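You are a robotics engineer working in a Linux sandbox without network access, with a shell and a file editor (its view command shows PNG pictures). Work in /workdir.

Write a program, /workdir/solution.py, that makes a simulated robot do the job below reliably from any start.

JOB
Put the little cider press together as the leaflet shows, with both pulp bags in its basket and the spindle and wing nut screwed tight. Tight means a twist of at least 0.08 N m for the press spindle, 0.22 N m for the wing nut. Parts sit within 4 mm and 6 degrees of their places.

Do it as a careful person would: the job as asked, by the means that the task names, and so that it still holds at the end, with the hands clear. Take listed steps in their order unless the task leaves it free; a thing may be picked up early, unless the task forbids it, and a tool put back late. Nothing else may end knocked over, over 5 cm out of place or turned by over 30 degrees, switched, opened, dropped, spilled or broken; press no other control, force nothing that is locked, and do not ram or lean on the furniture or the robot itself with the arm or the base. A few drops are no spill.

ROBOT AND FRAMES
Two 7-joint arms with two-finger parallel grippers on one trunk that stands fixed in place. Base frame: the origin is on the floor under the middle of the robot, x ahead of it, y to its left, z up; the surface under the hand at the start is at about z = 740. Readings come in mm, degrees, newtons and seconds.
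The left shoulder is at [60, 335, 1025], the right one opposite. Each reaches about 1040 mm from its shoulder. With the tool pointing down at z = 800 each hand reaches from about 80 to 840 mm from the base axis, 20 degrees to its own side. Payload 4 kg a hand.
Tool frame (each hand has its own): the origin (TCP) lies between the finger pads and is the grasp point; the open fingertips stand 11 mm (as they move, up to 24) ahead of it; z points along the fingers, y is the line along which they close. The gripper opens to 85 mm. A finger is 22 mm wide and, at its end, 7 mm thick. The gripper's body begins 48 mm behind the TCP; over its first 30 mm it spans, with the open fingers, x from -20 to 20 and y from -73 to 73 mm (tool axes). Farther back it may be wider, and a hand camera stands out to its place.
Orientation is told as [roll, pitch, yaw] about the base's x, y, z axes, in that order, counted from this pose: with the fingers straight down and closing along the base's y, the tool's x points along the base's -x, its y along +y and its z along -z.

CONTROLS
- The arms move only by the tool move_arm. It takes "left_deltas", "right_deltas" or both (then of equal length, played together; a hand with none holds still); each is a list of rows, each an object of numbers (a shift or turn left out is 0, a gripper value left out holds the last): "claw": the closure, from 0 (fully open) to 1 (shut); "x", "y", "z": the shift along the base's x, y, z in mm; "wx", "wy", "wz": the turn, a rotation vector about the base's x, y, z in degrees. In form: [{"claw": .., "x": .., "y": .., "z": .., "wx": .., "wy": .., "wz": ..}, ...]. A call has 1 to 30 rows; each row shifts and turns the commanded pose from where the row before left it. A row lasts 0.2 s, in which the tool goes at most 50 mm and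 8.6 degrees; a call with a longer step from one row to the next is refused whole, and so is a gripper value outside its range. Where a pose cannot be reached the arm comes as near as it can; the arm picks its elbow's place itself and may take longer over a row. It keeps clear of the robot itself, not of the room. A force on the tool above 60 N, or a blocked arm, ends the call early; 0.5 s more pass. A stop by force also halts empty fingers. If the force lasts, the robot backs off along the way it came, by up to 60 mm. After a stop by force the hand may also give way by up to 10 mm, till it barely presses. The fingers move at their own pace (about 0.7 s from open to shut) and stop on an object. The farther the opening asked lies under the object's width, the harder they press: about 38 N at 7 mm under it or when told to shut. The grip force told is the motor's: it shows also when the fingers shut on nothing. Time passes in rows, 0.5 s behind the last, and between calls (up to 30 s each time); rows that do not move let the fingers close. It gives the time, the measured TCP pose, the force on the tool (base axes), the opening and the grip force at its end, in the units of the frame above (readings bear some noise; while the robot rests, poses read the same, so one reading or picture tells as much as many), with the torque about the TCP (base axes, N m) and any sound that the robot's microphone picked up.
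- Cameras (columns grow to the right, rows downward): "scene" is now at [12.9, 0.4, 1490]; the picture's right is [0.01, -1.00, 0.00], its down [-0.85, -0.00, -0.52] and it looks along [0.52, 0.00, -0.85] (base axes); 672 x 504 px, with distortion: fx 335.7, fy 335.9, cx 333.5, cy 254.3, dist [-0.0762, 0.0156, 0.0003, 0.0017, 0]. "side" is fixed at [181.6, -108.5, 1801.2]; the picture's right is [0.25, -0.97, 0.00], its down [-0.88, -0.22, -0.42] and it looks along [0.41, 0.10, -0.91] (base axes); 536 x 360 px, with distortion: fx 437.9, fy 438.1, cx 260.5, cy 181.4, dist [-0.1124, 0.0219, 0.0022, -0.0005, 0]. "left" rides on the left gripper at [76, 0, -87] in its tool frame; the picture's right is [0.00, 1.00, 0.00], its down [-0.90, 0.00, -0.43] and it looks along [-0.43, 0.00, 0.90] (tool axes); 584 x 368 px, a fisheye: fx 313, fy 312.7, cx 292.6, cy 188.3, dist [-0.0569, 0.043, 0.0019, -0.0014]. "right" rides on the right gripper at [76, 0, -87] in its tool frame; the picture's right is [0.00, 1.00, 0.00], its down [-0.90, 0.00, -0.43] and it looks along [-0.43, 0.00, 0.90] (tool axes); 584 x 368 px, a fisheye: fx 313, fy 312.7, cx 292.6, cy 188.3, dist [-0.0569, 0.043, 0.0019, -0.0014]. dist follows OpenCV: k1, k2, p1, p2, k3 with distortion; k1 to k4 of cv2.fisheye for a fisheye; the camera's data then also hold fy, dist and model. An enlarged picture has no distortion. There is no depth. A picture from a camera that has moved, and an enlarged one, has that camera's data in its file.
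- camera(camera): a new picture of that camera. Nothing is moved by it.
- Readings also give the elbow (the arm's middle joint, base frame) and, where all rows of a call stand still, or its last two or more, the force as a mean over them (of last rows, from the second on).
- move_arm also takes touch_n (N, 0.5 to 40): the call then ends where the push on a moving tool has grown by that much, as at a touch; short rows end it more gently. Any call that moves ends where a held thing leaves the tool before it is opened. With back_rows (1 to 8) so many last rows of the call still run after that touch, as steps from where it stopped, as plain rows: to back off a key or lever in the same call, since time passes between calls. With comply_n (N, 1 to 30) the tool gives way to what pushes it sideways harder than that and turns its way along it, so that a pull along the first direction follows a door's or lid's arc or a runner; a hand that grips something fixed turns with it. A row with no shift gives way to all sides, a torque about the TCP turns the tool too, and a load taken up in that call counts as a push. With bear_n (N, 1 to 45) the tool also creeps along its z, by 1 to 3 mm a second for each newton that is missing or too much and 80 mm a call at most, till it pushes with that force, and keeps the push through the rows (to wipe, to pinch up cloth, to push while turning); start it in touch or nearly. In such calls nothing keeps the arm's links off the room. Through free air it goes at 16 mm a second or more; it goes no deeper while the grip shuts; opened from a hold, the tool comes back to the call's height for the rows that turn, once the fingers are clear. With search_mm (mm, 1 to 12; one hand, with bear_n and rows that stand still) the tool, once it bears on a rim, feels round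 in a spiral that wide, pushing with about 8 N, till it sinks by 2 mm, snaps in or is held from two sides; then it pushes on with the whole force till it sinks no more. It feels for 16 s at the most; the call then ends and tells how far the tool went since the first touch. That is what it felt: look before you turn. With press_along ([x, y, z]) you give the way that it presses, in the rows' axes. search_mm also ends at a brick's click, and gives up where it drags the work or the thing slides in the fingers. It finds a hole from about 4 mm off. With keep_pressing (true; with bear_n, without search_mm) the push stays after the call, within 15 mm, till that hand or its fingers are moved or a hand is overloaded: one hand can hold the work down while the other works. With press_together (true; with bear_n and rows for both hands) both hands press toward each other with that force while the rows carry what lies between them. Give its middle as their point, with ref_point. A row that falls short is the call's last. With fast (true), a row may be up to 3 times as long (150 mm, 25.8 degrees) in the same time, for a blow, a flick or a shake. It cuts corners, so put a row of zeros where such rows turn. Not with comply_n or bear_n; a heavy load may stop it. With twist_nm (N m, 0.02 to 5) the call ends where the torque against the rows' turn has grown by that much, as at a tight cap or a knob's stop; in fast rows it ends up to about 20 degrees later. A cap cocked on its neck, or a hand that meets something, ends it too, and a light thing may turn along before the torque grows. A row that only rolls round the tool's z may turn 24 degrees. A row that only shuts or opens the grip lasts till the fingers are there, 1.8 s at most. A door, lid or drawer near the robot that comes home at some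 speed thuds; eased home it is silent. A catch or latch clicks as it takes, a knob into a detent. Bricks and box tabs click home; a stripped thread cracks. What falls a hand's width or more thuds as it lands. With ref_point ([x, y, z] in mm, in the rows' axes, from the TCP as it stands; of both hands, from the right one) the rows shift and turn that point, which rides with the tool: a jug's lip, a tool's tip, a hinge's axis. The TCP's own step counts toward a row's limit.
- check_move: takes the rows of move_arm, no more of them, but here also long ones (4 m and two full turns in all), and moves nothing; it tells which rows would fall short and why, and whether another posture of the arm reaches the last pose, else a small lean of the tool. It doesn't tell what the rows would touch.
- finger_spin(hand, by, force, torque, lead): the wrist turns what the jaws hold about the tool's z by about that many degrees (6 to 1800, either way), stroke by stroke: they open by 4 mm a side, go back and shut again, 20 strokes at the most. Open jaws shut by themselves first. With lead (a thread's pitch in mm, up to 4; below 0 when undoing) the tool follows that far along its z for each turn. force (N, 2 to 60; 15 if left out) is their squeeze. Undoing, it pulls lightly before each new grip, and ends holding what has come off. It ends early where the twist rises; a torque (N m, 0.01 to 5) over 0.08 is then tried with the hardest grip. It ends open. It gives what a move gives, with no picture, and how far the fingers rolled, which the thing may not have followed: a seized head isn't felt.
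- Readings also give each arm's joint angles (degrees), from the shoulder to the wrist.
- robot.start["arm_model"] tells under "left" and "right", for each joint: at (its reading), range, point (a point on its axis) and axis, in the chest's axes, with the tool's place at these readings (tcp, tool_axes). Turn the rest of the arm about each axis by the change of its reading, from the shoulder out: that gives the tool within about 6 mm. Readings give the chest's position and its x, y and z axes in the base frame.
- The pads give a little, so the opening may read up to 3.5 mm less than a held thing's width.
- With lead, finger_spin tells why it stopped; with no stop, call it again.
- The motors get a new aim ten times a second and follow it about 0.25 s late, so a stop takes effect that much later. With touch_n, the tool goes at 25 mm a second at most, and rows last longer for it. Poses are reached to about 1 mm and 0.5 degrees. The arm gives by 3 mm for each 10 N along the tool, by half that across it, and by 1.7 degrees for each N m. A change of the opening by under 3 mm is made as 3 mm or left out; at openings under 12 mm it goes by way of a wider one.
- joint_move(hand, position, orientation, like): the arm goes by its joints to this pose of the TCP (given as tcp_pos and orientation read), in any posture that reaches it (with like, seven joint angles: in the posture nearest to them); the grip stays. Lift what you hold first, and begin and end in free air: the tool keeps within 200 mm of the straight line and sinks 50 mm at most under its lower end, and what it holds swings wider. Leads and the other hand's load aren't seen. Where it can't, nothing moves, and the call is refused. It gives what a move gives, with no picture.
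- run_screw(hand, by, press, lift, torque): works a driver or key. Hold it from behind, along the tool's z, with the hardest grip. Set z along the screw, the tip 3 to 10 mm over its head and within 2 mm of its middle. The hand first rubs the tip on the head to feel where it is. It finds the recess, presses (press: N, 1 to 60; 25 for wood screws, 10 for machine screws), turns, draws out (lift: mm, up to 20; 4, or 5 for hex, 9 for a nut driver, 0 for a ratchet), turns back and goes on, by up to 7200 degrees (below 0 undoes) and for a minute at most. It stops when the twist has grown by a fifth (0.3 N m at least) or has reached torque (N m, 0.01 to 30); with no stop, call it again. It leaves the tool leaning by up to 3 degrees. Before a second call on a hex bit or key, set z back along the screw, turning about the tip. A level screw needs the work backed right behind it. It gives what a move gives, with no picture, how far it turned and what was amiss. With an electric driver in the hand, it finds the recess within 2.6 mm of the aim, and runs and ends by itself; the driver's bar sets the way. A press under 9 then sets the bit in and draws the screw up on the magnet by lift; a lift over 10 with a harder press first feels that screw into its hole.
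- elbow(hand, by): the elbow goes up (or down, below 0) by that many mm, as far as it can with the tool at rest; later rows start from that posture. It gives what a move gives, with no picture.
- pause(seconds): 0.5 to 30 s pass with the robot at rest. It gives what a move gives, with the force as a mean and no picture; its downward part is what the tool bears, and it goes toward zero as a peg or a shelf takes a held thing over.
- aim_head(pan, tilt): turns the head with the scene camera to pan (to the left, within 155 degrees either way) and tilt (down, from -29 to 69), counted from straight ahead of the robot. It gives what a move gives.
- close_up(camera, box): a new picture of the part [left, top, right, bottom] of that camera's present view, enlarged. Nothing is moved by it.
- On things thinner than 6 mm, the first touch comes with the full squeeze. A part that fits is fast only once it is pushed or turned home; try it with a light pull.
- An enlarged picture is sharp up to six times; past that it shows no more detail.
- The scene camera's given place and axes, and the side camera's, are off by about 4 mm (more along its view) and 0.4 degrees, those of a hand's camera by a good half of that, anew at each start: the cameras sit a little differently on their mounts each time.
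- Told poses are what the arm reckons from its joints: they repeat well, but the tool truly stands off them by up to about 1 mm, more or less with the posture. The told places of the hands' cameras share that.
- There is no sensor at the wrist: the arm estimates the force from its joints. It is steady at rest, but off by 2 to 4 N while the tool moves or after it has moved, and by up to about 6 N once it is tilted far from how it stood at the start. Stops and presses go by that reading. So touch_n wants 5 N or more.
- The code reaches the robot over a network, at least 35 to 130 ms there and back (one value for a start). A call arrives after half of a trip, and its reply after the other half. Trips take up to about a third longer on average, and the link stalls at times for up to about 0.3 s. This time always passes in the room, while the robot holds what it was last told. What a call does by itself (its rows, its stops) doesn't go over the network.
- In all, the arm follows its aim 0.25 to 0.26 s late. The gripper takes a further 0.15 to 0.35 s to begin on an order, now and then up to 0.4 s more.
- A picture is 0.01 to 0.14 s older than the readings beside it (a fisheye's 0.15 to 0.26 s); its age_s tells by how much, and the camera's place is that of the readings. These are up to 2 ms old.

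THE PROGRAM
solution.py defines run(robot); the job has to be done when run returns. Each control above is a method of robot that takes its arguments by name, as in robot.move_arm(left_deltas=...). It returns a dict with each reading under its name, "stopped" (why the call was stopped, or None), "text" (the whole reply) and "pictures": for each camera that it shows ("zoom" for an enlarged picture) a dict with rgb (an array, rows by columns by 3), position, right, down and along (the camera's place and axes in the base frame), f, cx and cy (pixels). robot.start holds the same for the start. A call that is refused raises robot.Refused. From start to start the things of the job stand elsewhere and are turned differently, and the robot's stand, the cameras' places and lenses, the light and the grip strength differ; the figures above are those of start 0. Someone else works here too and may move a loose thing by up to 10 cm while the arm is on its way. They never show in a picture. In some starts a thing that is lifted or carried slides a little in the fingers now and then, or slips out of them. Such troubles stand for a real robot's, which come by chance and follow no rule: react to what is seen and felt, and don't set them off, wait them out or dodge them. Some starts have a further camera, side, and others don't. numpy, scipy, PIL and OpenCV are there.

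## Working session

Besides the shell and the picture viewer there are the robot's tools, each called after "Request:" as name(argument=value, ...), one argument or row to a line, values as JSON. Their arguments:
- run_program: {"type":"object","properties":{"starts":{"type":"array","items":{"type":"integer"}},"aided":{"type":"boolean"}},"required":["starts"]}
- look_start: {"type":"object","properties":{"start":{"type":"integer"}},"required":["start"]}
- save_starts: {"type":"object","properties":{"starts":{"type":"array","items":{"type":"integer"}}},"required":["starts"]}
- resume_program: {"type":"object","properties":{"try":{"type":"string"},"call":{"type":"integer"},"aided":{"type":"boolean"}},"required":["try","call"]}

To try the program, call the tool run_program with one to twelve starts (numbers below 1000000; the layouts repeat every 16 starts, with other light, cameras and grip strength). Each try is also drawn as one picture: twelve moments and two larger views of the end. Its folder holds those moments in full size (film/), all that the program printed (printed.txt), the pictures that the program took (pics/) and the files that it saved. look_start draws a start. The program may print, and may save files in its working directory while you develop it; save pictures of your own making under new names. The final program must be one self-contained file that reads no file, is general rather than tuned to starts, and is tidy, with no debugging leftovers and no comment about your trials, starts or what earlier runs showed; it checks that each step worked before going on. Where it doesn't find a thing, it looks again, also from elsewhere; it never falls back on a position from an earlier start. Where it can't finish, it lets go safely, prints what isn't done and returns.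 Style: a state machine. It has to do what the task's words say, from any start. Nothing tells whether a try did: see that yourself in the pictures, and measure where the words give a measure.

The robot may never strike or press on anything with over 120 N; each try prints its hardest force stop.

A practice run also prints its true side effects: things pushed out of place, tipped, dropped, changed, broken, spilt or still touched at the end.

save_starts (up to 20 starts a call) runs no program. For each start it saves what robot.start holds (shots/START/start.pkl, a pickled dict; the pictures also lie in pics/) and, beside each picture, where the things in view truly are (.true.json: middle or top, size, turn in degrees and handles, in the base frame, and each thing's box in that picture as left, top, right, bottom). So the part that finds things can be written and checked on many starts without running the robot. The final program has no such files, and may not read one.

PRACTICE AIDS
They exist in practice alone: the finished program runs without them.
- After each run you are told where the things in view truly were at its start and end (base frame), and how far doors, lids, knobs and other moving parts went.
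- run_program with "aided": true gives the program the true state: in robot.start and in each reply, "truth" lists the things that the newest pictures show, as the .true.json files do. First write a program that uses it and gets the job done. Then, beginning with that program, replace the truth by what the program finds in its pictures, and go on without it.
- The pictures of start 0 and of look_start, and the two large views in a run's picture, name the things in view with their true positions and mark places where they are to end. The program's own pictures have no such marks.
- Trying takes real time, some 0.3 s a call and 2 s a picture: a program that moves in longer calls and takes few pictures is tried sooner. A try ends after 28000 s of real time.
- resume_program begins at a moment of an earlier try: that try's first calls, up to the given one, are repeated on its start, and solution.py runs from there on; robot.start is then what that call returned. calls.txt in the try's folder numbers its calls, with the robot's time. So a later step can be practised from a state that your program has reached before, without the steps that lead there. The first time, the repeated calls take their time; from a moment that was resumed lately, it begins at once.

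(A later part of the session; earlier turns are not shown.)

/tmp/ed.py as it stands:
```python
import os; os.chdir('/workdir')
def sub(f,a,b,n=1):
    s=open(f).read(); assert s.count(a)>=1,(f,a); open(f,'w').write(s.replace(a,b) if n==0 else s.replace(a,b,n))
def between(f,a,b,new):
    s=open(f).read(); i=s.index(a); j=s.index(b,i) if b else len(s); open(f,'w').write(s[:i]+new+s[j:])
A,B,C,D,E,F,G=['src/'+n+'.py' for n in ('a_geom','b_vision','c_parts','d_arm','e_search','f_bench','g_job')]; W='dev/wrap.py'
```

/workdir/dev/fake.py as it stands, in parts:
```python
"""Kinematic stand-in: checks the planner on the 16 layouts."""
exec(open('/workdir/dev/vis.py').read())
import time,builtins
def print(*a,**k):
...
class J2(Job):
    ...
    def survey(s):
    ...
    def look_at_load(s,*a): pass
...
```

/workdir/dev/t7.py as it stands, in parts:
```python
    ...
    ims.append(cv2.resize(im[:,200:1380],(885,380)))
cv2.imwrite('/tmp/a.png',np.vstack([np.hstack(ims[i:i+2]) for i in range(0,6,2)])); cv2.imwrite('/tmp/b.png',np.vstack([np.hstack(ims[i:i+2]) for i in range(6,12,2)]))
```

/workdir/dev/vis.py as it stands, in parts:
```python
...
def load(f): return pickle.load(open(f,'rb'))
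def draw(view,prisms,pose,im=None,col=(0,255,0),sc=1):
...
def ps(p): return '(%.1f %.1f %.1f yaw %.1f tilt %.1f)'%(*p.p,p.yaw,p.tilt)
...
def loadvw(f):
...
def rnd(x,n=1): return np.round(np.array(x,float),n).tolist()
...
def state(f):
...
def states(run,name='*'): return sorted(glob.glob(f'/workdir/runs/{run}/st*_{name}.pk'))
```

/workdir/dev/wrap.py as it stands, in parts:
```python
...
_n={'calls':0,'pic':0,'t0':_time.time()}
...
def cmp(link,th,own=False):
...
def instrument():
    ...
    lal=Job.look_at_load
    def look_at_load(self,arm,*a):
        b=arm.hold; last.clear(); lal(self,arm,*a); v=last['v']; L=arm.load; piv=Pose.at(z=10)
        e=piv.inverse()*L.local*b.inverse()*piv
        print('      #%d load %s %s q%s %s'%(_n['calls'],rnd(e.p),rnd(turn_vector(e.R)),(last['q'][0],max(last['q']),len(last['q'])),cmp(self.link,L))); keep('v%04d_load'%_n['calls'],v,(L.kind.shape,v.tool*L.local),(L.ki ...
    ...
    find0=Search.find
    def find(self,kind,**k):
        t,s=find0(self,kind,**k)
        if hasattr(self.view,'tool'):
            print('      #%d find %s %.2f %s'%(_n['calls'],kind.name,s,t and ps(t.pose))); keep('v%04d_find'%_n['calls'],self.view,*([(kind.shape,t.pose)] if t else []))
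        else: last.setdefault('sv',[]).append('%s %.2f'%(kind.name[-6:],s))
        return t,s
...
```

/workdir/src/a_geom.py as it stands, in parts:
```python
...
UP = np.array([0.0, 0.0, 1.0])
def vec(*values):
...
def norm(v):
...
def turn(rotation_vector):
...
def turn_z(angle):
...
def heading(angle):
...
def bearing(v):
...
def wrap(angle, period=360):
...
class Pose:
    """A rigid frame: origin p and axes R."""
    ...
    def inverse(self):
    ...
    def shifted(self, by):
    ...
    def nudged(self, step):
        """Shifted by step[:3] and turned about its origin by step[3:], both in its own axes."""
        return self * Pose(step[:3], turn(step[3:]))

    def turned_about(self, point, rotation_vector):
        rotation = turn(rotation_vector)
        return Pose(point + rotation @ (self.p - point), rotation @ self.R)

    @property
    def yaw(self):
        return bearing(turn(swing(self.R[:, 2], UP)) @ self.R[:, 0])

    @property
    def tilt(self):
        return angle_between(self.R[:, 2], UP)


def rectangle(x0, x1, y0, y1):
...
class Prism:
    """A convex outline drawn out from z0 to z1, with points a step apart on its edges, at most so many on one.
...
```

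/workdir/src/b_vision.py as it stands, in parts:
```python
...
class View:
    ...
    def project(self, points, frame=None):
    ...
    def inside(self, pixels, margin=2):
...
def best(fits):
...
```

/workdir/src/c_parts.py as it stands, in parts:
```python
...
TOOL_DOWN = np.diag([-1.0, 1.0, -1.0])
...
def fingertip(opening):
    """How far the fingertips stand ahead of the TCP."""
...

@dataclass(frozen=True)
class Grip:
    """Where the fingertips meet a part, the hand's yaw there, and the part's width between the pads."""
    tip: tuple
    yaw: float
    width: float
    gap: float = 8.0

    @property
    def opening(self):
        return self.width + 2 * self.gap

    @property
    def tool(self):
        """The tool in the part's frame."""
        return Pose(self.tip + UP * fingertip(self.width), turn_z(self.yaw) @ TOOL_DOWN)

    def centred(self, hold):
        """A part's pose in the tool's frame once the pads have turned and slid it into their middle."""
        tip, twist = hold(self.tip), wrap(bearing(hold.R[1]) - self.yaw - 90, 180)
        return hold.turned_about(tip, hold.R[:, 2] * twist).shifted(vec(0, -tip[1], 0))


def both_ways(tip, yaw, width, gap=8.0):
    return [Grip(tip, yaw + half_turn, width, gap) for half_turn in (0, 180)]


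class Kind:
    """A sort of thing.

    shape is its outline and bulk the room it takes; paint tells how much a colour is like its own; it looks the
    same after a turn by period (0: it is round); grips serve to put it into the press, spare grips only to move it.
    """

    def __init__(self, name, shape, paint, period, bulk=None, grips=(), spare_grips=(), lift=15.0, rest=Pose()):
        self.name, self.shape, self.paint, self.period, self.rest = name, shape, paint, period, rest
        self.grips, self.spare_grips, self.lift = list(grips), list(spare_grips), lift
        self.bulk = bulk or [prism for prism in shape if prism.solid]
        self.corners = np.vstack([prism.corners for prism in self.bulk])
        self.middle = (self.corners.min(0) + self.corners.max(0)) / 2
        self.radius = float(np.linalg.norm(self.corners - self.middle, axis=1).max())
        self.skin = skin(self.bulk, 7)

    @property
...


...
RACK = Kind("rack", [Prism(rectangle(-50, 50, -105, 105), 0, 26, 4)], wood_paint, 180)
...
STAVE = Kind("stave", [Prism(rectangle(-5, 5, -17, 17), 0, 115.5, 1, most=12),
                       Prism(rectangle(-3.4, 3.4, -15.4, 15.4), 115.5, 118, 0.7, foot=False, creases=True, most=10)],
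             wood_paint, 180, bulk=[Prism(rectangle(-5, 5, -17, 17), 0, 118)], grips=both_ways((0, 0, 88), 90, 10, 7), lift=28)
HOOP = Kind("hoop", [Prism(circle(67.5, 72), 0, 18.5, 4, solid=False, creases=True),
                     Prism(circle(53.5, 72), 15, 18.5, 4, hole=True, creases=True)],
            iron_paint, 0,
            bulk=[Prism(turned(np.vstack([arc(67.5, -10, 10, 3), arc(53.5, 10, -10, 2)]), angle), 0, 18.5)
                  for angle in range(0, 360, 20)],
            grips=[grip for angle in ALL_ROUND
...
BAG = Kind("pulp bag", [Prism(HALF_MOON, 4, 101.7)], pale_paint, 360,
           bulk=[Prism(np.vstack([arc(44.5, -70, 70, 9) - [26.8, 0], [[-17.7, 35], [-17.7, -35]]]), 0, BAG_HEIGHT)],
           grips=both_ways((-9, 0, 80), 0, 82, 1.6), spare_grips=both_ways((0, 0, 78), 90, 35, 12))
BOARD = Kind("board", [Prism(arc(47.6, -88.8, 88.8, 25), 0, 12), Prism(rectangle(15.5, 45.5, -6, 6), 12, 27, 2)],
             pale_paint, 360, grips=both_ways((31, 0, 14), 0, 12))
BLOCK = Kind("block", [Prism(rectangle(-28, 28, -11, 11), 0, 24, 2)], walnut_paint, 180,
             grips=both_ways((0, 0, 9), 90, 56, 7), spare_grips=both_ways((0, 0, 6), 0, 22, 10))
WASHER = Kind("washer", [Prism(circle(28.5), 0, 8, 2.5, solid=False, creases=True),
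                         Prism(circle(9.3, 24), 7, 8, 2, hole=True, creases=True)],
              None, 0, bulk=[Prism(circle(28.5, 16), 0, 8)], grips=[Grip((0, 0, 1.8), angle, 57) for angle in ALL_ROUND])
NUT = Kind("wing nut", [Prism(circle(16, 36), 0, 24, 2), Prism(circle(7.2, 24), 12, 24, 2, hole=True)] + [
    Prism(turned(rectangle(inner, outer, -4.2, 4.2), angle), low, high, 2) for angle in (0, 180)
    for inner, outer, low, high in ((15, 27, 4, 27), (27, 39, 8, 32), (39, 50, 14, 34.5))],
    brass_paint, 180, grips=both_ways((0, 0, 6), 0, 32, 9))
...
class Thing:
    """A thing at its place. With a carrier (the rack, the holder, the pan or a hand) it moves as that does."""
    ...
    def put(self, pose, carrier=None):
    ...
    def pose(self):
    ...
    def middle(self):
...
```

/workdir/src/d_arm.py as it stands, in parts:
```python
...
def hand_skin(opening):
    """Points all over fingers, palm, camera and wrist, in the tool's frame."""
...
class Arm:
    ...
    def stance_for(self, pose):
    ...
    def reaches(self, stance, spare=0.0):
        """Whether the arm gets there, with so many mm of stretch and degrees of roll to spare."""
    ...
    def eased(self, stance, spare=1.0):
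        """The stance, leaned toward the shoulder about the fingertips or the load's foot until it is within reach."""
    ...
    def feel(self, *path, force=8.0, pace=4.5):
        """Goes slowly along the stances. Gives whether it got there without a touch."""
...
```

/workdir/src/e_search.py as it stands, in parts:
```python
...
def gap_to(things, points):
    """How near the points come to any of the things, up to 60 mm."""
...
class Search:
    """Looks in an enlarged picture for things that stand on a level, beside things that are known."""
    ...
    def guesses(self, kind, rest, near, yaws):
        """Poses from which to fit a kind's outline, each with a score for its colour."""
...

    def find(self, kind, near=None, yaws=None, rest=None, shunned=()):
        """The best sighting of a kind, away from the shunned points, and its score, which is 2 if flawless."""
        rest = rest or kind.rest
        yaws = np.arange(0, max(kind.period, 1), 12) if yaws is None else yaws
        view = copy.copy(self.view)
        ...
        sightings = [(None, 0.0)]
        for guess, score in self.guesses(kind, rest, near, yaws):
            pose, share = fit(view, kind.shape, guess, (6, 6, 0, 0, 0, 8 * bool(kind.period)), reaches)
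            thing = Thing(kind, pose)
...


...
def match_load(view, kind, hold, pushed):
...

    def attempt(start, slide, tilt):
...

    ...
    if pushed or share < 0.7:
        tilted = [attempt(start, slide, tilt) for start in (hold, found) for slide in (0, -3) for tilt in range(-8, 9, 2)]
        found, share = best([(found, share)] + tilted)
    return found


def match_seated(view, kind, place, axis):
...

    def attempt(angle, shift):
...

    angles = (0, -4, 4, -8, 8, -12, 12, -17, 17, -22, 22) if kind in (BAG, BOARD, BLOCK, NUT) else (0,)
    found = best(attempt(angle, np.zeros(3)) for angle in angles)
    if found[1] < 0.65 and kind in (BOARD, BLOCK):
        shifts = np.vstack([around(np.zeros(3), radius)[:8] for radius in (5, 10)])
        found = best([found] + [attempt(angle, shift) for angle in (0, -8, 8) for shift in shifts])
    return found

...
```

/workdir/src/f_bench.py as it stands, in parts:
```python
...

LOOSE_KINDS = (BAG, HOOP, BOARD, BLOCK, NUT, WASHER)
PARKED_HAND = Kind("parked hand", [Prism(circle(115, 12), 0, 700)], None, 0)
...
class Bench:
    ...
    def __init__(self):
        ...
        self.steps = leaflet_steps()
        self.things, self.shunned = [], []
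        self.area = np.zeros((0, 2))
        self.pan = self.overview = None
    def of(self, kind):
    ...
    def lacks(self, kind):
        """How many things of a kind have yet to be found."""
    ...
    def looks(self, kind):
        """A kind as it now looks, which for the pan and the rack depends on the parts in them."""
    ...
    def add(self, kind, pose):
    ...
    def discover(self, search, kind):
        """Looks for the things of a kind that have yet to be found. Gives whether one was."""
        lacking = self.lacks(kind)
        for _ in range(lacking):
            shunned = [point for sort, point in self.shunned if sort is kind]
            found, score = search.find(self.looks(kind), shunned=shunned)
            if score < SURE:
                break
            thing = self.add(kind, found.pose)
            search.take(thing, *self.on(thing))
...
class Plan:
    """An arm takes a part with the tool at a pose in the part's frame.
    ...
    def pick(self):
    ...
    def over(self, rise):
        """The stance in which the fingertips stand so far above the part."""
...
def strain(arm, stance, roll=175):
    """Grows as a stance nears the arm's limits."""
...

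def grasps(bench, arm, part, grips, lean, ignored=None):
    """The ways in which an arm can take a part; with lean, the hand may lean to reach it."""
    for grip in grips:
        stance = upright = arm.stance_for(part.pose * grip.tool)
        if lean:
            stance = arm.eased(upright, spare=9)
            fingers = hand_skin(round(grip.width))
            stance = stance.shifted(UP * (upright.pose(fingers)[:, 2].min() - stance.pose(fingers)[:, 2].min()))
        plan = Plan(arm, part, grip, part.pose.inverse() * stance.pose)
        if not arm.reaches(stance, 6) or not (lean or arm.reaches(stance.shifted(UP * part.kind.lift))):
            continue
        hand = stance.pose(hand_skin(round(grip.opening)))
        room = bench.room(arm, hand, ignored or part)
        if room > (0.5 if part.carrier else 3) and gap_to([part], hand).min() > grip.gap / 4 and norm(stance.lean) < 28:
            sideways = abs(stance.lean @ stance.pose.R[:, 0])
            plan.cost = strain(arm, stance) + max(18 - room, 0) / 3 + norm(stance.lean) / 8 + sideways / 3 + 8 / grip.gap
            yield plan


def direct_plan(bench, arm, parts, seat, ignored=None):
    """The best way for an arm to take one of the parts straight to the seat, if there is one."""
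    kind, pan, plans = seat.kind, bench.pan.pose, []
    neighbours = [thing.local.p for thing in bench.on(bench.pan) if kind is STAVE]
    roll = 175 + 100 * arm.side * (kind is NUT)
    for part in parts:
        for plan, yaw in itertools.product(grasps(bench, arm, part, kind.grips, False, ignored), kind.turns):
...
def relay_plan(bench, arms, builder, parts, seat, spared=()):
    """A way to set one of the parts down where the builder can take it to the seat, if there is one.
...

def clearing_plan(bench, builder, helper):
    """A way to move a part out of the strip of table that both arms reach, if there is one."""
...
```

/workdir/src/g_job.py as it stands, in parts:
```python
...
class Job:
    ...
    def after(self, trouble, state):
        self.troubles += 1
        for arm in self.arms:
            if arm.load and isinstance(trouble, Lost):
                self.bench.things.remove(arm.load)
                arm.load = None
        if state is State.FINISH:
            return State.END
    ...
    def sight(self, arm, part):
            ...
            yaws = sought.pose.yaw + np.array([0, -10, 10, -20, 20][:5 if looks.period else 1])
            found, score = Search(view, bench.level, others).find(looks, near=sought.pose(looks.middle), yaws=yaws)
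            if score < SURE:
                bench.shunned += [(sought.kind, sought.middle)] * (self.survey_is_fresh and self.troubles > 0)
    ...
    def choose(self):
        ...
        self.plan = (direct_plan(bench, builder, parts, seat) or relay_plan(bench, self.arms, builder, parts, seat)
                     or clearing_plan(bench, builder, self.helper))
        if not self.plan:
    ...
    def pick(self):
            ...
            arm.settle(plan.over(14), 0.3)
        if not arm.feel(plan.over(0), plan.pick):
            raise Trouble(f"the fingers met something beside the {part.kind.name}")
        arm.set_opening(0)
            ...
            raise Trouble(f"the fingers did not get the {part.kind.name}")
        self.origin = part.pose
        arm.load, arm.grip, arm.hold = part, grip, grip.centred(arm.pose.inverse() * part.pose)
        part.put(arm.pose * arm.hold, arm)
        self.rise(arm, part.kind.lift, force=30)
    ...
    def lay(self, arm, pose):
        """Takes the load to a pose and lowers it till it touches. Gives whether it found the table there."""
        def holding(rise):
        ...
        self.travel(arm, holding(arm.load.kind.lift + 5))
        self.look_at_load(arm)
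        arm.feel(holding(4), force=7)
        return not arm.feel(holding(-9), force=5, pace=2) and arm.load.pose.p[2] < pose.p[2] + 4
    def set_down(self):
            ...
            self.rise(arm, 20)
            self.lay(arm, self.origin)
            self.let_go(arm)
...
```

```bash
cd /workdir; grep -h -A3 "torque aga\|twist T" runs/034_start{67,68,70,72,73,76,77,78}/log.txt | grep -B1 -A0 "stop\[\|CHECK" | grep -v "^--" | cut -c1-150 | tail -64
```

```text
      #866 twist T[-0.22, 0.37, -0.17] z955.7
      #866 stop[l] stopped in row 11 (left hand): the torque grew by  F[2.8, -1.1, 0.1] T[-0.22, 0.37, -0.17] z955.7 
      #867 twist T[-0.05, 0.35, -0.01] z955.7
      #867 stop[l] stopped in row 3 (left hand): the torque grew by t F[1.8, -1.3, 1.9] T[-0.05, 0.35, -0.01] z955.7 
#869 t1588 r2738 CHECK 
      #867 twist T[0.19, 0.1, -0.09] z955.0
      #867 stop[l] stopped in row 19 (left hand): the torque grew by  F[0.1, -1.6, 1.4] T[0.19, 0.1, -0.09] z955.0 
      #876 twist T[0.1, 0.31, -0.38] z951.8
      #876 stop[l] stopped in row 10 (left hand): the torque grew by  F[2.8, -0.6, 0.3] T[0.1, 0.31, -0.38] z951.8 
      #877 twist T[0.13, 0.09, -0.29] z951.8
      #877 stop[l] stopped in row 3 (left hand): the torque grew by t F[0.9, -1.4, 0.5] T[0.13, 0.09, -0.29] z951.8 
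#879 t1662 r3078 CHECK 
      #807 twist T[-0.01, 0.0, -0.48] z953.7
      #807 stop[l] stopped in row 11 (left hand): the torque grew by  F[-0.8, 0.0, 0.8] T[-0.01, 0.0, -0.48] z953.7 
      #808 twist T[-0.16, 0.04, -0.37] z953.7
      #808 stop[l] stopped in row 5 (left hand): the torque grew by t F[-0.7, -0.7, 0.6] T[-0.16, 0.04, -0.37] z953.7 
#810 t1537 r2784 CHECK 
      #928 twist T[0.08, 0.26, -0.13] z954.2
      #928 stop[l] stopped in row 12 (left hand): the torque grew by  F[1.7, -0.2, -0.3] T[0.08, 0.26, -0.13] z954.2 
      #929 twist T[0.24, 0.37, -0.11] z954.4
      #929 stop[l] stopped in row 29 (left hand): the torque grew by  F[1.9, -2.3, -2.1] T[0.24, 0.37, -0.11] z954.4 
#931 t1694 r2918 CHECK 
      #901 twist T[-0.01, 0.02, -0.23] z954.2
      #901 stop[l] stopped in row 16 (left hand): the torque grew by  F[0.0, 0.7, 1.8] T[-0.01, 0.02, -0.23] z954.2 
      #902 twist T[0.09, 0.01, 0.01] z954.2
      #902 stop[l] stopped in row 8 (left hand): the torque grew by t F[-0.3, 0.2, 1.6] T[0.09, 0.01, 0.01] z954.2 
#904 t1705 r2919 CHECK 
      #777 twist T[0.37, -0.04, 0.01] z951.7
      #777 stop[l] stopped in row 14 (left hand): the torque grew by  F[0.5, -0.8, -1.4] T[0.37, -0.04, 0.01] z951.7 
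      #778 twist T[0.33, 0.24, 0.1] z951.7
      #778 stop[l] stopped in row 6 (left hand): the torque grew by t F[1.5, -1.5, -0.9] T[0.33, 0.24, 0.1] z951.7 
#780 t1442 r2552 CHECK 
      #833 twist T[-0.09, 0.18, -0.24] z956.1
      #833 stop[l] stopped in row 21 (left hand): the torque grew by  F[1.3, 1.8, 1.8] T[-0.09, 0.18, -0.24] z956.1 
      #834 twist T[0.06, 0.46, -0.1] z956.0
      #834 stop[l] stopped in row 7 (left hand): the torque grew by t F[2.9, 0.0, 1.7] T[0.06, 0.46, -0.1] z956.0 
#836 t1518 r2723 CHECK 
      #871 twist T[-0.01, 0.07, 0.04] z953.8
      #871 stop[l] stopped in row 23 (left hand): the torque grew by  F[0.8, 0.5, 1.6] T[-0.01, 0.07, 0.04] z953.8 
      #884 twist T[-0.02, 0.01, 0.3] z959.5
      #884 stop[l] stopped in row 3 (left hand): the torque grew by t F[-3.0, -1.1, 0.9] T[-0.02, 0.01, 0.3] z959.5 
      #885 twist T[0.14, -0.16, 0.1] z959.5
      #885 stop[l] stopped in row 4 (left hand): the torque grew by t F[-1.5, -1.4, 0.8] T[0.14, -0.16, 0.1] z959.5 
#887 t1610 r2888 CHECK 
```

```bash
cd /workdir; cat > /tmp/p1.py <<'EOF'
exec(open('/tmp/ed.py').read())
between(C,'@dataclass(frozen=True)\nclass Grip','class Kind:','''@dataclass(frozen=True)
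class Grip:
    """Where the fingertips meet a part, the hand's yaw and pitch there, and the part's width between the pads."""
    tip: tuple
    yaw: float
    width: float
    gap: float = 8.0
    pitch: float = 0.0

    @property
    def opening(self):
        return self.width + 2 * self.gap

    @property
    def tool(self):
        """The tool in the part's frame."""
        axes = turn([0, self.pitch, 0]) @ turn_z(self.yaw) @ TOOL_DOWN
        return Pose(self.tip - axes[:, 2] * fingertip(self.width), axes)

    def centred(self, pose, tool):
        """A part's pose once the pads have turned and slid it into their middle."""
        tip, closing = pose(self.tip), tool.R[:, 1]
        twist = wrap(bearing(closing) - bearing(pose.R @ heading(self.yaw + 90)), 180)
        return pose.turned_about(tip, UP * twist).shifted(closing * ((tool.p - tip) @ closing))


def both_ways(tip, yaw, width, gap=8.0):
    return [Grip(tip, yaw + half_turn, width, gap) for half_turn in (0, 180)]


def slanted(height, depths, width, gap):
    """Grips on a part that lies on its back or front; the fingertips reach so deep past its middle."""
    return [Grip((side * (11 * heading(pitch)[0] - depth), 0, height), 90 + 90 * side, width, gap, side * pitch)
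            for side, depth in zip((1, -1), depths) for pitch in (40, 50, 60)]


def lying(height, sides):
    return [Pose(UP * height, turn([0, -90 * side, 0])) for side in sides]


''')
between(C,'    shape is its outline','        self.bulk = bulk or','''    shape is its outline and bulk the room it takes; paint tells how much a colour is like its own; it looks the
    same after a turn by period (0: it is round); grips serve to put it into the press, spare grips only to move it.
    It stands at rest, or lies in one of the falls once it has toppled.
    """

    def __init__(self, name, shape, paint, period, bulk=None, grips=(), spare_grips=(), lift=15.0, rest=Pose(),
                 falls=()):
        self.name, self.shape, self.paint, self.period = name, shape, paint, period
        self.grips, self.spare_grips, self.lift = list(grips), list(spare_grips), lift
        self.rest, self.falls = rest, list(falls)
''')
sub(C,'''             wood_paint, 180, bulk=[Prism(rectangle(-5, 5, -17, 17), 0, 118)], grips=both_ways((0, 0, 88), 90, 10, 7), lift=28)''',
'''             wood_paint, 180, bulk=[Prism(rectangle(-5, 5, -17, 17), 0, 118)], grips=both_ways((0, 0, 88), 90, 10, 7),
             spare_grips=slanted(70, [3.5], 34, 8), lift=28, falls=lying(5, [1]))''')
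sub(C,'''spare_grips=both_ways((0, 0, 78), 90, 35, 12))''','''falls=lying(17.7, [1, -1]),
           spare_grips=both_ways((0, 0, 78), 90, 35, 12) + slanted(60, [16.2, 2], 82, 1.6))''')
sub(C,'''             pale_paint, 360, grips=both_ways((31, 0, 14), 0, 12))''','''             pale_paint, 360, grips=both_ways((31, 0, 14), 0, 12),
             spare_grips=both_ways((31, 0, 16), 0, 12, 6) + both_ways((30.5, 0, 16), 90, 30, 6))''')
sub(C,'''    @property
    def body(self):''','''    @property
    def toppled(self):
        return self.pose.tilt > 60 and bool(self.kind.falls)

    @property
    def body(self):''')

# search
sub(E,'''    def find(self, kind, near=None, yaws=None, rest=None, shunned=()):
        """The best sighting of a kind, away from the shunned points, and its score, which is 2 if flawless."""
        rest = rest or kind.rest
''','''    def find(self, kind, near=None, yaws=None, rests=None, shunned=()):
        """The best sighting of a kind, away from the shunned points, and its score, which is 2 if flawless."""
''')
sub(E,'''        for guess, score in self.guesses(kind, rest, near, yaws):
''','''        for guess, score in [guess for rest in rests or [kind.rest] for guess in self.guesses(kind, rest, near, yaws)]:
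''')
sub(E,'''for slide in (0, -3) for tilt in range(-8, 9, 2)]''','''for slide in (0, -3)
                  for tilt in (-16, -13, *range(-10, 11, 2), 13, 16)]''')
sub(E,'''    angles = (0, -4, 4, -8, 8, -12, 12, -17, 17, -22, 22) if kind in (BAG, BOARD, BLOCK, NUT) else (0,)
    found = best(attempt(angle, np.zeros(3)) for angle in angles)
''','''    angles = (0, -4, 4, -8, 8, -12, 12, -17, 17, -22, 22) if kind in (BAG, BOARD, BLOCK, NUT) else (0,)
    found = best(attempt(angle, np.zeros(3)) for angle in angles)
    if found[1] < 0.75 and kind is NUT:
        found = best([found] + [attempt(angle, np.zeros(3)) for angle in range(-90, 90, 5)])
''')

# bench
sub(F,'''LOOSE_KINDS = (BAG, HOOP, BOARD, BLOCK, NUT, WASHER)''','''LOOSE_KINDS = (BAG, HOOP, BOARD, BLOCK, NUT, WASHER, STAVE)''')
sub(F,'''        self.things, self.shunned = [], []
''','''        self.things, self.shunned, self.upset = [], [], set()
''')
sub(F,'''        lacking = self.lacks(kind)
        for _ in range(lacking):
''','''        lacking = self.lacks(kind)
        for _ in range(lacking if kind is not STAVE or self.of(RACK) else 0):
''')
sub(F,'''            found, score = search.find(self.looks(kind), shunned=shunned)
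''','''            found, score = search.find(self.looks(kind), shunned=shunned)
            if kind in self.upset and kind.falls:
                found, score = best([(found, score), search.find(kind, rests=kind.falls, shunned=shunned)])
''')
between(F,'def grasps(','def direct_plan','''def grasps(bench, arm, part, grips, lean, ignored=None):
    """The ways in which an arm can take a part; with lean, the hand may lean to reach it."""
    for grip in grips:
        if bool(grip.pitch) != part.toppled:
            continue
        stance = exact = arm.stance_for(part.pose * grip.tool)
        if lean and not grip.pitch:
            stance = arm.eased(exact, spare=9)
            fingers = hand_skin(round(grip.width))
            stance = stance.shifted(UP * (exact.pose(fingers)[:, 2].min() - stance.pose(fingers)[:, 2].min()))
        plan = Plan(arm, part, grip, part.pose.inverse() * stance.pose)
        if norm(stance.lean) > (55 if grip.pitch else 28) or not arm.reaches(stance, 6):
            continue
        if not (lean or arm.reaches(stance.shifted(UP * part.kind.lift))):
            continue
        hand = stance.pose(hand_skin(round(grip.opening)))
        room = bench.room(arm, hand, ignored or part)
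        if room > (0.5 if part.carrier else 3) and gap_to([part], hand).min() > grip.gap / 4:
            sideways = abs(stance.lean @ stance.pose.R[:, 0])
            slant = abs(norm(stance.lean) - 40 * part.toppled)
            plan.cost = strain(arm, stance) + max(18 - room, 0) / 3 + slant / 8 + sideways / 3 + 8 / grip.gap
            yield plan


''')
sub(F,'''def clearing_plan(''','''def righting_plan(bench, arms, builder, parts, seat):
    """A way to stand a toppled part on its other end, if there is one."""
    toppled = [part for part in parts if part.toppled]
    for part in toppled:
        part.put(part.pose.turned_about(part.middle, UP * 180))
    return relay_plan(bench, arms, builder, toppled, seat)


def clearing_plan(''')

# job
sub(G,'''        for arm in self.arms:
            if arm.load and isinstance(trouble, Lost):
                self.bench.things.remove(arm.load)
                arm.load = None
''','''        if self.plan:
            self.bench.upset.add(self.plan.part.kind)
        for arm in self.arms:
            if arm.load and isinstance(trouble, Lost):
                arm.load.put(self.origin.pose, self.origin.carrier)
                arm.load = None
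''')
sub(G,'''            found, score = Search(view, bench.level, others).find(looks, near=sought.pose(looks.middle), yaws=yaws)
''','''            rests = looks.falls if sought.toppled else None
            found, score = Search(view, bench.level, others).find(looks, sought.pose(looks.middle), yaws, rests)
''')
sub(G,'''                     or clearing_plan(bench, builder, self.helper))''','''                     or righting_plan(bench, self.arms, builder, parts, seat)
                     or clearing_plan(bench, builder, self.helper))''')
sub(G,'''        if not arm.feel(plan.over(0), plan.pick):
''','''        if not arm.feel(plan.over(0), plan.pick) and norm(arm.pose.p - plan.pick.p) > 2.5:
''')
sub(G,'''        self.origin = part.pose
        arm.load, arm.grip, arm.hold = part, grip, grip.centred(arm.pose.inverse() * part.pose)
''','''        self.origin = Thing(part.kind, part.pose, part.carrier)
        arm.load, arm.grip, arm.hold = part, grip, arm.pose.inverse() * grip.centred(part.pose, arm.pose)
''')
sub(G,'self.lay(arm, self.origin)','self.lay(arm, self.origin.pose)',0)
sub(G,'''        self.look_at_load(arm)
        arm.feel(holding(4), force=7)''','''        self.look_at_load(arm, pushed=bool(arm.grip.pitch))
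        arm.feel(holding(4), force=7)''')
sub(W,"def look_at_load(self,arm,*a):\n        b=arm.hold; last.clear(); lal(self,arm,*a)","def look_at_load(self,arm,*a,**k):\n        b=arm.hold; last.clear(); lal(self,arm,*a,**k)")
sub(W,"def find(self,kind,**k):\n        t,s=find0(self,kind,**k)","def find(self,kind,*a,**k):\n        t,s=find0(self,kind,*a,**k)")
sub(W,"print('      #%d find %s %.2f %s'%(_n['calls'],kind.name,s,t and ps(t.pose)));","print('      #%d find %s %.2f %s %s'%(_n['calls'],kind.name,s,t and ps(t.pose),'up%+.0f %s'%(t.pose.R[2,0],cmp(last['link'],t)) if t and t.toppled else ''));")
sub(W,"last.setdefault('sv',[]).append('%s %.2f'%(kind.name[-6:],s))","last.setdefault('sv',[]).append('%s%s %.2f'%(kind.name[-6:],'(lying)'*bool(k.get('rests')),s))")
sub(W,"b=arm.hold; last.clear();","b=arm.hold; last.pop('q',None);")
EOF
python3 /tmp/p1.py; cat > /tmp/t1.py <<'EOF'
exec(open('/workdir/dev/vis.py').read())
import time
fs=sorted(glob.glob('runs/034_start75/v0[45]*_survey.vw'))
print(fs)
for f in fs[-3:]:
    v,b=loadvw(f); n=int(f.split('/v')[1][:4]); st=[s for s in states('034_start75','SURVEY') if int(s.split('/st')[1][:4])<n][-1]
    j=state(st); B=j.bench; B.upset={BAG}; t=time.time(); B.survey(v); print(f,time.time()-t,[(ps(t.pose),rnd(t.middle),t.pose.R[2,0]) for t in B.of(BAG)])
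    S=Search(v,B.level,[t for t in B.things if t.kind is not BAG or t.carrier])
    for r in [None]+[[x] for x in BAG.falls]:
        t,s=S.find(BAG,rests=r); print('  ',round(s,2),t and ps(t.pose),t and rnd(t.middle))
EOF
timeout 300 python3 /tmp/t1.py; grep -i "bag" runs/034_start75/printed.txt | tail -5 | cut -c1-300
```

```text
['runs/034_start75/v0441_survey.vw', 'runs/034_start75/v0460_survey.vw', 'runs/034_start75/v0474_survey.vw', 'runs/034_start75/v0504_survey.vw', 'runs/034_start75/v0522_survey.vw']
runs/034_start75/v0474_survey.vw 9.649193048477173 [('(607.6 170.5 775.6 yaw -66.2 tilt 0.0)', [607.6, 170.5, 827.6], np.float64(0.0)), ('(724.4 496.0 757.3 yaw -159.8 tilt 90.0)', [675.6, 478.0, 757.3], np.float64(-0.9999999999999999))]
   1.13 (635.3 448.4 739.6 yaw 59.2 tilt 0.0) [635.3, 448.4, 791.6]
   1.34 (723.6 499.8 757.3 yaw 21.5 tilt 90.0) [675.2, 480.8, 757.3]
   1.5 (724.4 496.0 757.3 yaw -159.8 tilt 90.0) [675.6, 478.0, 757.3]
runs/034_start75/v0504_survey.vw 8.907765865325928 [('(607.6 170.5 775.6 yaw -66.2 tilt 0.0)', [607.6, 170.5, 827.6], np.float64(0.0)), ('(724.9 496.1 757.3 yaw -159.8 tilt 90.0)', [676.1, 478.2, 757.3], np.float64(-1.0))]
   1.13 (632.9 449.7 739.6 yaw 60.6 tilt 0.0) [632.9, 449.7, 791.6]
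   1.32 (724.2 500.0 757.3 yaw 21.5 tilt 90.0) [675.8, 481.0, 757.3]
   1.48 (724.9 496.1 757.3 yaw -159.8 tilt 90.0) [676.1, 478.2, 757.3]
runs/034_start75/v0522_survey.vw 9.009448528289795 [('(607.6 170.5 775.6 yaw -66.2 tilt 0.0)', [607.6, 170.5, 827.6], np.float64(0.0)), ('(724.6 496.1 757.3 yaw -159.8 tilt 90.0)', [675.8, 478.1, 757.3], np.float64(-0.9999999999999999))]
   1.15 (634.8 448.9 739.6 yaw 57.3 tilt 0.0) [634.8, 448.9, 791.6]
   1.32 (626.1 461.1 757.3 yaw -158.3 tilt 90.0) [674.4, 480.3, 757.3]
   1.48 (724.6 496.1 757.3 yaw -159.8 tilt 90.0) [675.8, 478.1, 757.3]
#450 Trouble while the robot takes the part: the pulp bag is not where it was seen.
#464 Trouble while the robot takes the part: the pulp bag is not where it was seen.
#494 Trouble while the robot looks for a missing thing with the hands' cameras: no pulp bag is to be seen.
#512 Trouble while the robot takes the part: the pulp bag is not where it was seen.
#534 Trouble while the robot takes the part: the pulp bag is not where it was seen.
```

```bash
cd /workdir; cat > /tmp/t2.py <<'EOF'
exec(open('/workdir/dev/vis.py').read())
v,b=loadvw('runs/034_start75/v0474_survey.vw'); j=state(states('034_start75','SURVEY')[-1]); B=j.bench
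ims=[]
for f in sorted(glob.glob('runs/034_start75/v04[4-9]*_find.vw')):
    v,b=loadvw(f); p=vec(675.6,478,757); u=v.project(p)
    if not v.inside(u,30): continue
    S=Search(v,B.level,[t for t in B.things if t.kind is not BAG or t.carrier])
    for r in BAG.falls:
        t,s=S.find(BAG,p,np.arange(-20,21,10)+20.,[r]); print(f[-14:],round(s,2),t and ps(t.pose),t and rnd(t.middle),r.R[2,0])
        if t and len(ims)<4: ims.append(cv2.resize(draw(v,BAG.shape,t.pose),(640,480)))
cv2.imwrite('/tmp/a.png',np.vstack([np.hstack(ims[:2]),np.hstack(ims[2:4])]) if len(ims)>3 else np.hstack(ims))
EOF
timeout 200 python3 /tmp/t2.py; grep -n "twist T\|stop\[" runs/034_start78/log.txt | tail -12 | cut -c1-170
```

```text
/v0446_find.vw 1.43 (720.8 500.6 757.3 yaw 20.7 tilt 90.0) [672.2, 482.2, 757.3] 1.0
/v0446_find.vw 1.32 (625.9 451.9 757.3 yaw 25.5 tilt 90.0) [672.8, 474.2, 757.3] -1.0
/v0448_find.vw 1.55 (718.5 500.8 757.3 yaw 20.6 tilt 90.0) [669.8, 482.5, 757.3] 1.0
/v0448_find.vw 1.32 (621.3 459.0 757.3 yaw 20.3 tilt 90.0) [670.0, 477.1, 757.3] -1.0
/v0450_find.vw 1.45 (716.6 500.3 757.3 yaw 19.5 tilt 90.0) [667.6, 482.9, 757.3] 1.0
/v0450_find.vw 1.3 (619.0 459.0 757.3 yaw 19.4 tilt 90.0) [668.0, 476.3, 757.3] -1.0
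/v0464_find.vw 1.12 (709.0 481.7 757.3 yaw 20.0 tilt 90.0) [660.2, 463.9, 757.3] 1.0
/v0464_find.vw 1.54 (620.8 454.5 757.3 yaw 20.3 tilt 90.0) [669.6, 472.6, 757.3] -1.0
/v0492_find.vw 1.62 (722.1 501.3 757.3 yaw 20.3 tilt 90.0) [673.3, 483.3, 757.3] 1.0
/v0492_find.vw 1.32 (624.3 460.0 757.3 yaw 20.3 tilt 90.0) [673.1, 478.0, 757.3] -1.0
248:      #818 twist T[-0.26, 0.02, 0.05] z960.1
250:      #826 twist T[0.27, 0.35, 0.07] z959.5
252:      #838 twist T[-0.18, 0.06, 0.09] z957.0
254:      #848 twist T[0.21, 0.16, 0.07] z957.8
256:      #859 twist T[0.15, 0.18, 0.04] z956.5
258:      #871 twist T[-0.01, 0.07, 0.04] z953.8
259:      #871 stop[l] stopped in row 23 (left hand): the torque grew by  F[0.8, 0.5, 1.6] T[-0.01, 0.07, 0.04] z953.8 
260:      #872 twist T[-0.12, 0.11, 0.48] z953.7
263:      #884 twist T[-0.02, 0.01, 0.3] z959.5
264:      #884 stop[l] stopped in row 3 (left hand): the torque grew by t F[-3.0, -1.1, 0.9] T[-0.02, 0.01, 0.3] z959.5 
265:      #885 twist T[0.14, -0.16, 0.1] z959.5
266:      #885 stop[l] stopped in row 4 (left hand): the torque grew by t F[-1.5, -1.4, 0.8] T[0.14, -0.16, 0.1] z959.5 
```

View /tmp/a.png

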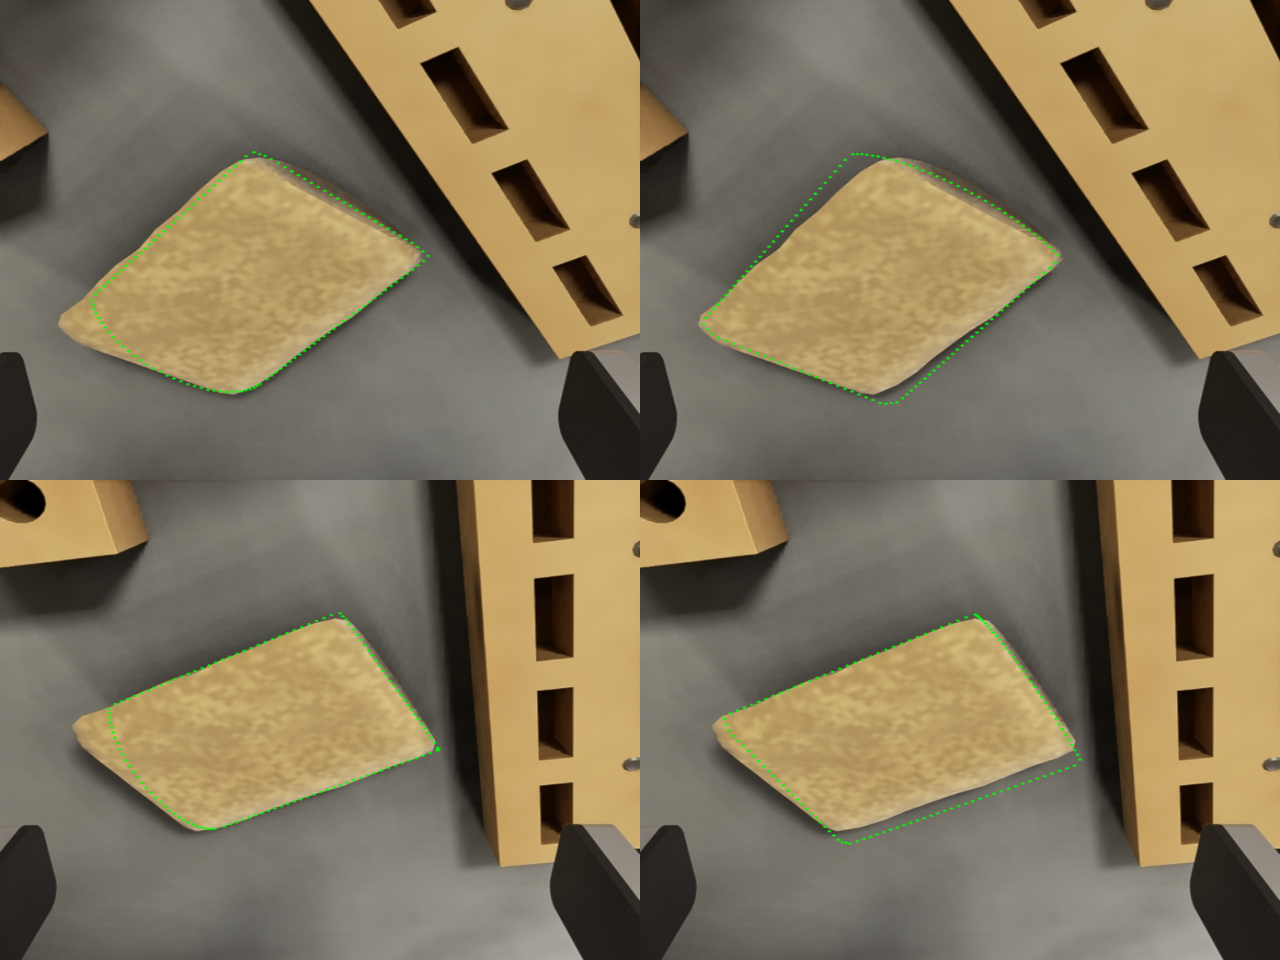

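```bash
cd /workdir; cat > /tmp/t2.py <<'EOF'
exec(open('/workdir/dev/vis.py').read())
j=state(states('034_start75','SURVEY')[-1]); B=j.bench
def rolled(a): return Pose(UP*(44.3-26.6*np.cos(np.radians(a))), turn([a,0,0])@turn([0,90,0]))
ims=[]
for f in sorted(glob.glob('runs/034_start75/v04[4-9]*_find.vw'))+['runs/034_start75/v0474_survey.vw']:
    v,b=loadvw(f); p=vec(675.6,478,757); u=v.project(p)
    if not v.inside(u,30): continue
    S=Search(v,B.level,[t for t in B.things if t.kind is not BAG or t.carrier]); R=[]
    for a in range(-40,41,5):
        t,s=S.find(BAG,p,np.array([20.]),[rolled(a)]); R.append((t,s,a))
    t,s,a=best(R); print(f[-14:],[round(r[1],2) for r in R],a,t and rnd(t.middle))
    if t and len(ims)<4: ims.append(cv2.resize(draw(v,BAG.shape,t.pose),(640,480)))
cv2.imwrite('/tmp/a.png',np.vstack([np.hstack(ims[:2]),np.hstack(ims[2:4])]) if len(ims)>3 else np.hstack(ims))
EOF
timeout 250 python3 /tmp/t2.py; ls runs/034_start75 | grep -v "^v\|^st"; grep -rih "bag" runs/034_start75/*.txt | grep -i "tilt\|tipped\|end" | tail -3 | cut -c1-400
```

```text
/v0446_find.vw [1.14, 1.12, 1.21, 1.2, 1.23, 1.43, 1.73, 1.5, 1.32, 1.24, 1.27, 1.2, 1.15, 1.17, 1.13, 1.19, 1.17] -10 [673.7, 473.8, 757.7]
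/v0448_find.vw [1.24, 1.19, 1.2, 1.3, 1.33, 1.44, 1.7, 1.37, 1.32, 1.28, 1.27, 1.2, 1.2, 1.18, 1.12, 1.17, 1.11] -10 [671.4, 473.1, 757.7]
/v0450_find.vw [1.11, 1.16, 1.16, 1.21, 1.36, 1.43, 1.73, 1.39, 1.3, 1.26, 1.22, 1.17, 1.13, 1.1, 1.07, 1.07, 1.08] -10 [669.6, 472.1, 757.7]
/v0464_find.vw [1.09, 1.13, 1.04, 1.13, 1.2, 1.51, 1.64, 1.57, 1.54, 1.5, 1.39, 1.41, 1.14, 1.21, 1.18, 1.19, 1.15] -10 [670.4, 472.0, 757.7]
/v0492_find.vw [1.13, 1.17, 1.21, 1.17, 1.26, 1.43, 1.73, 1.47, 1.32, 1.3, 1.27, 1.24, 1.24, 1.23, 1.19, 1.16, 1.19] -10 [674.5, 474.3, 757.7]
0474_survey.vw [1.26, 1.23, 1.34, 1.38, 1.45, 1.52, 1.87, 1.7, 1.45, 1.37, 1.38, 1.31, 1.22, 1.14, 1.15, 1.21, 1.17] -10 [675.5, 473.6, 757.7]
calls.txt
film
film.png
log.txt
pics
printed.txt
solution.py
      #532 find pulp bag 1.05 (670.3 459.2 739.6 yaw 109.3 tilt 0.0)
#532 t1052 r1645 PICK pulp bag left (670.3 459.2 739.6 yaw 109.3 tilt 0.0)
      #534 find pulp bag 0.98 (678.7 462.0 739.6 yaw 109.8 tilt 0.0)
```

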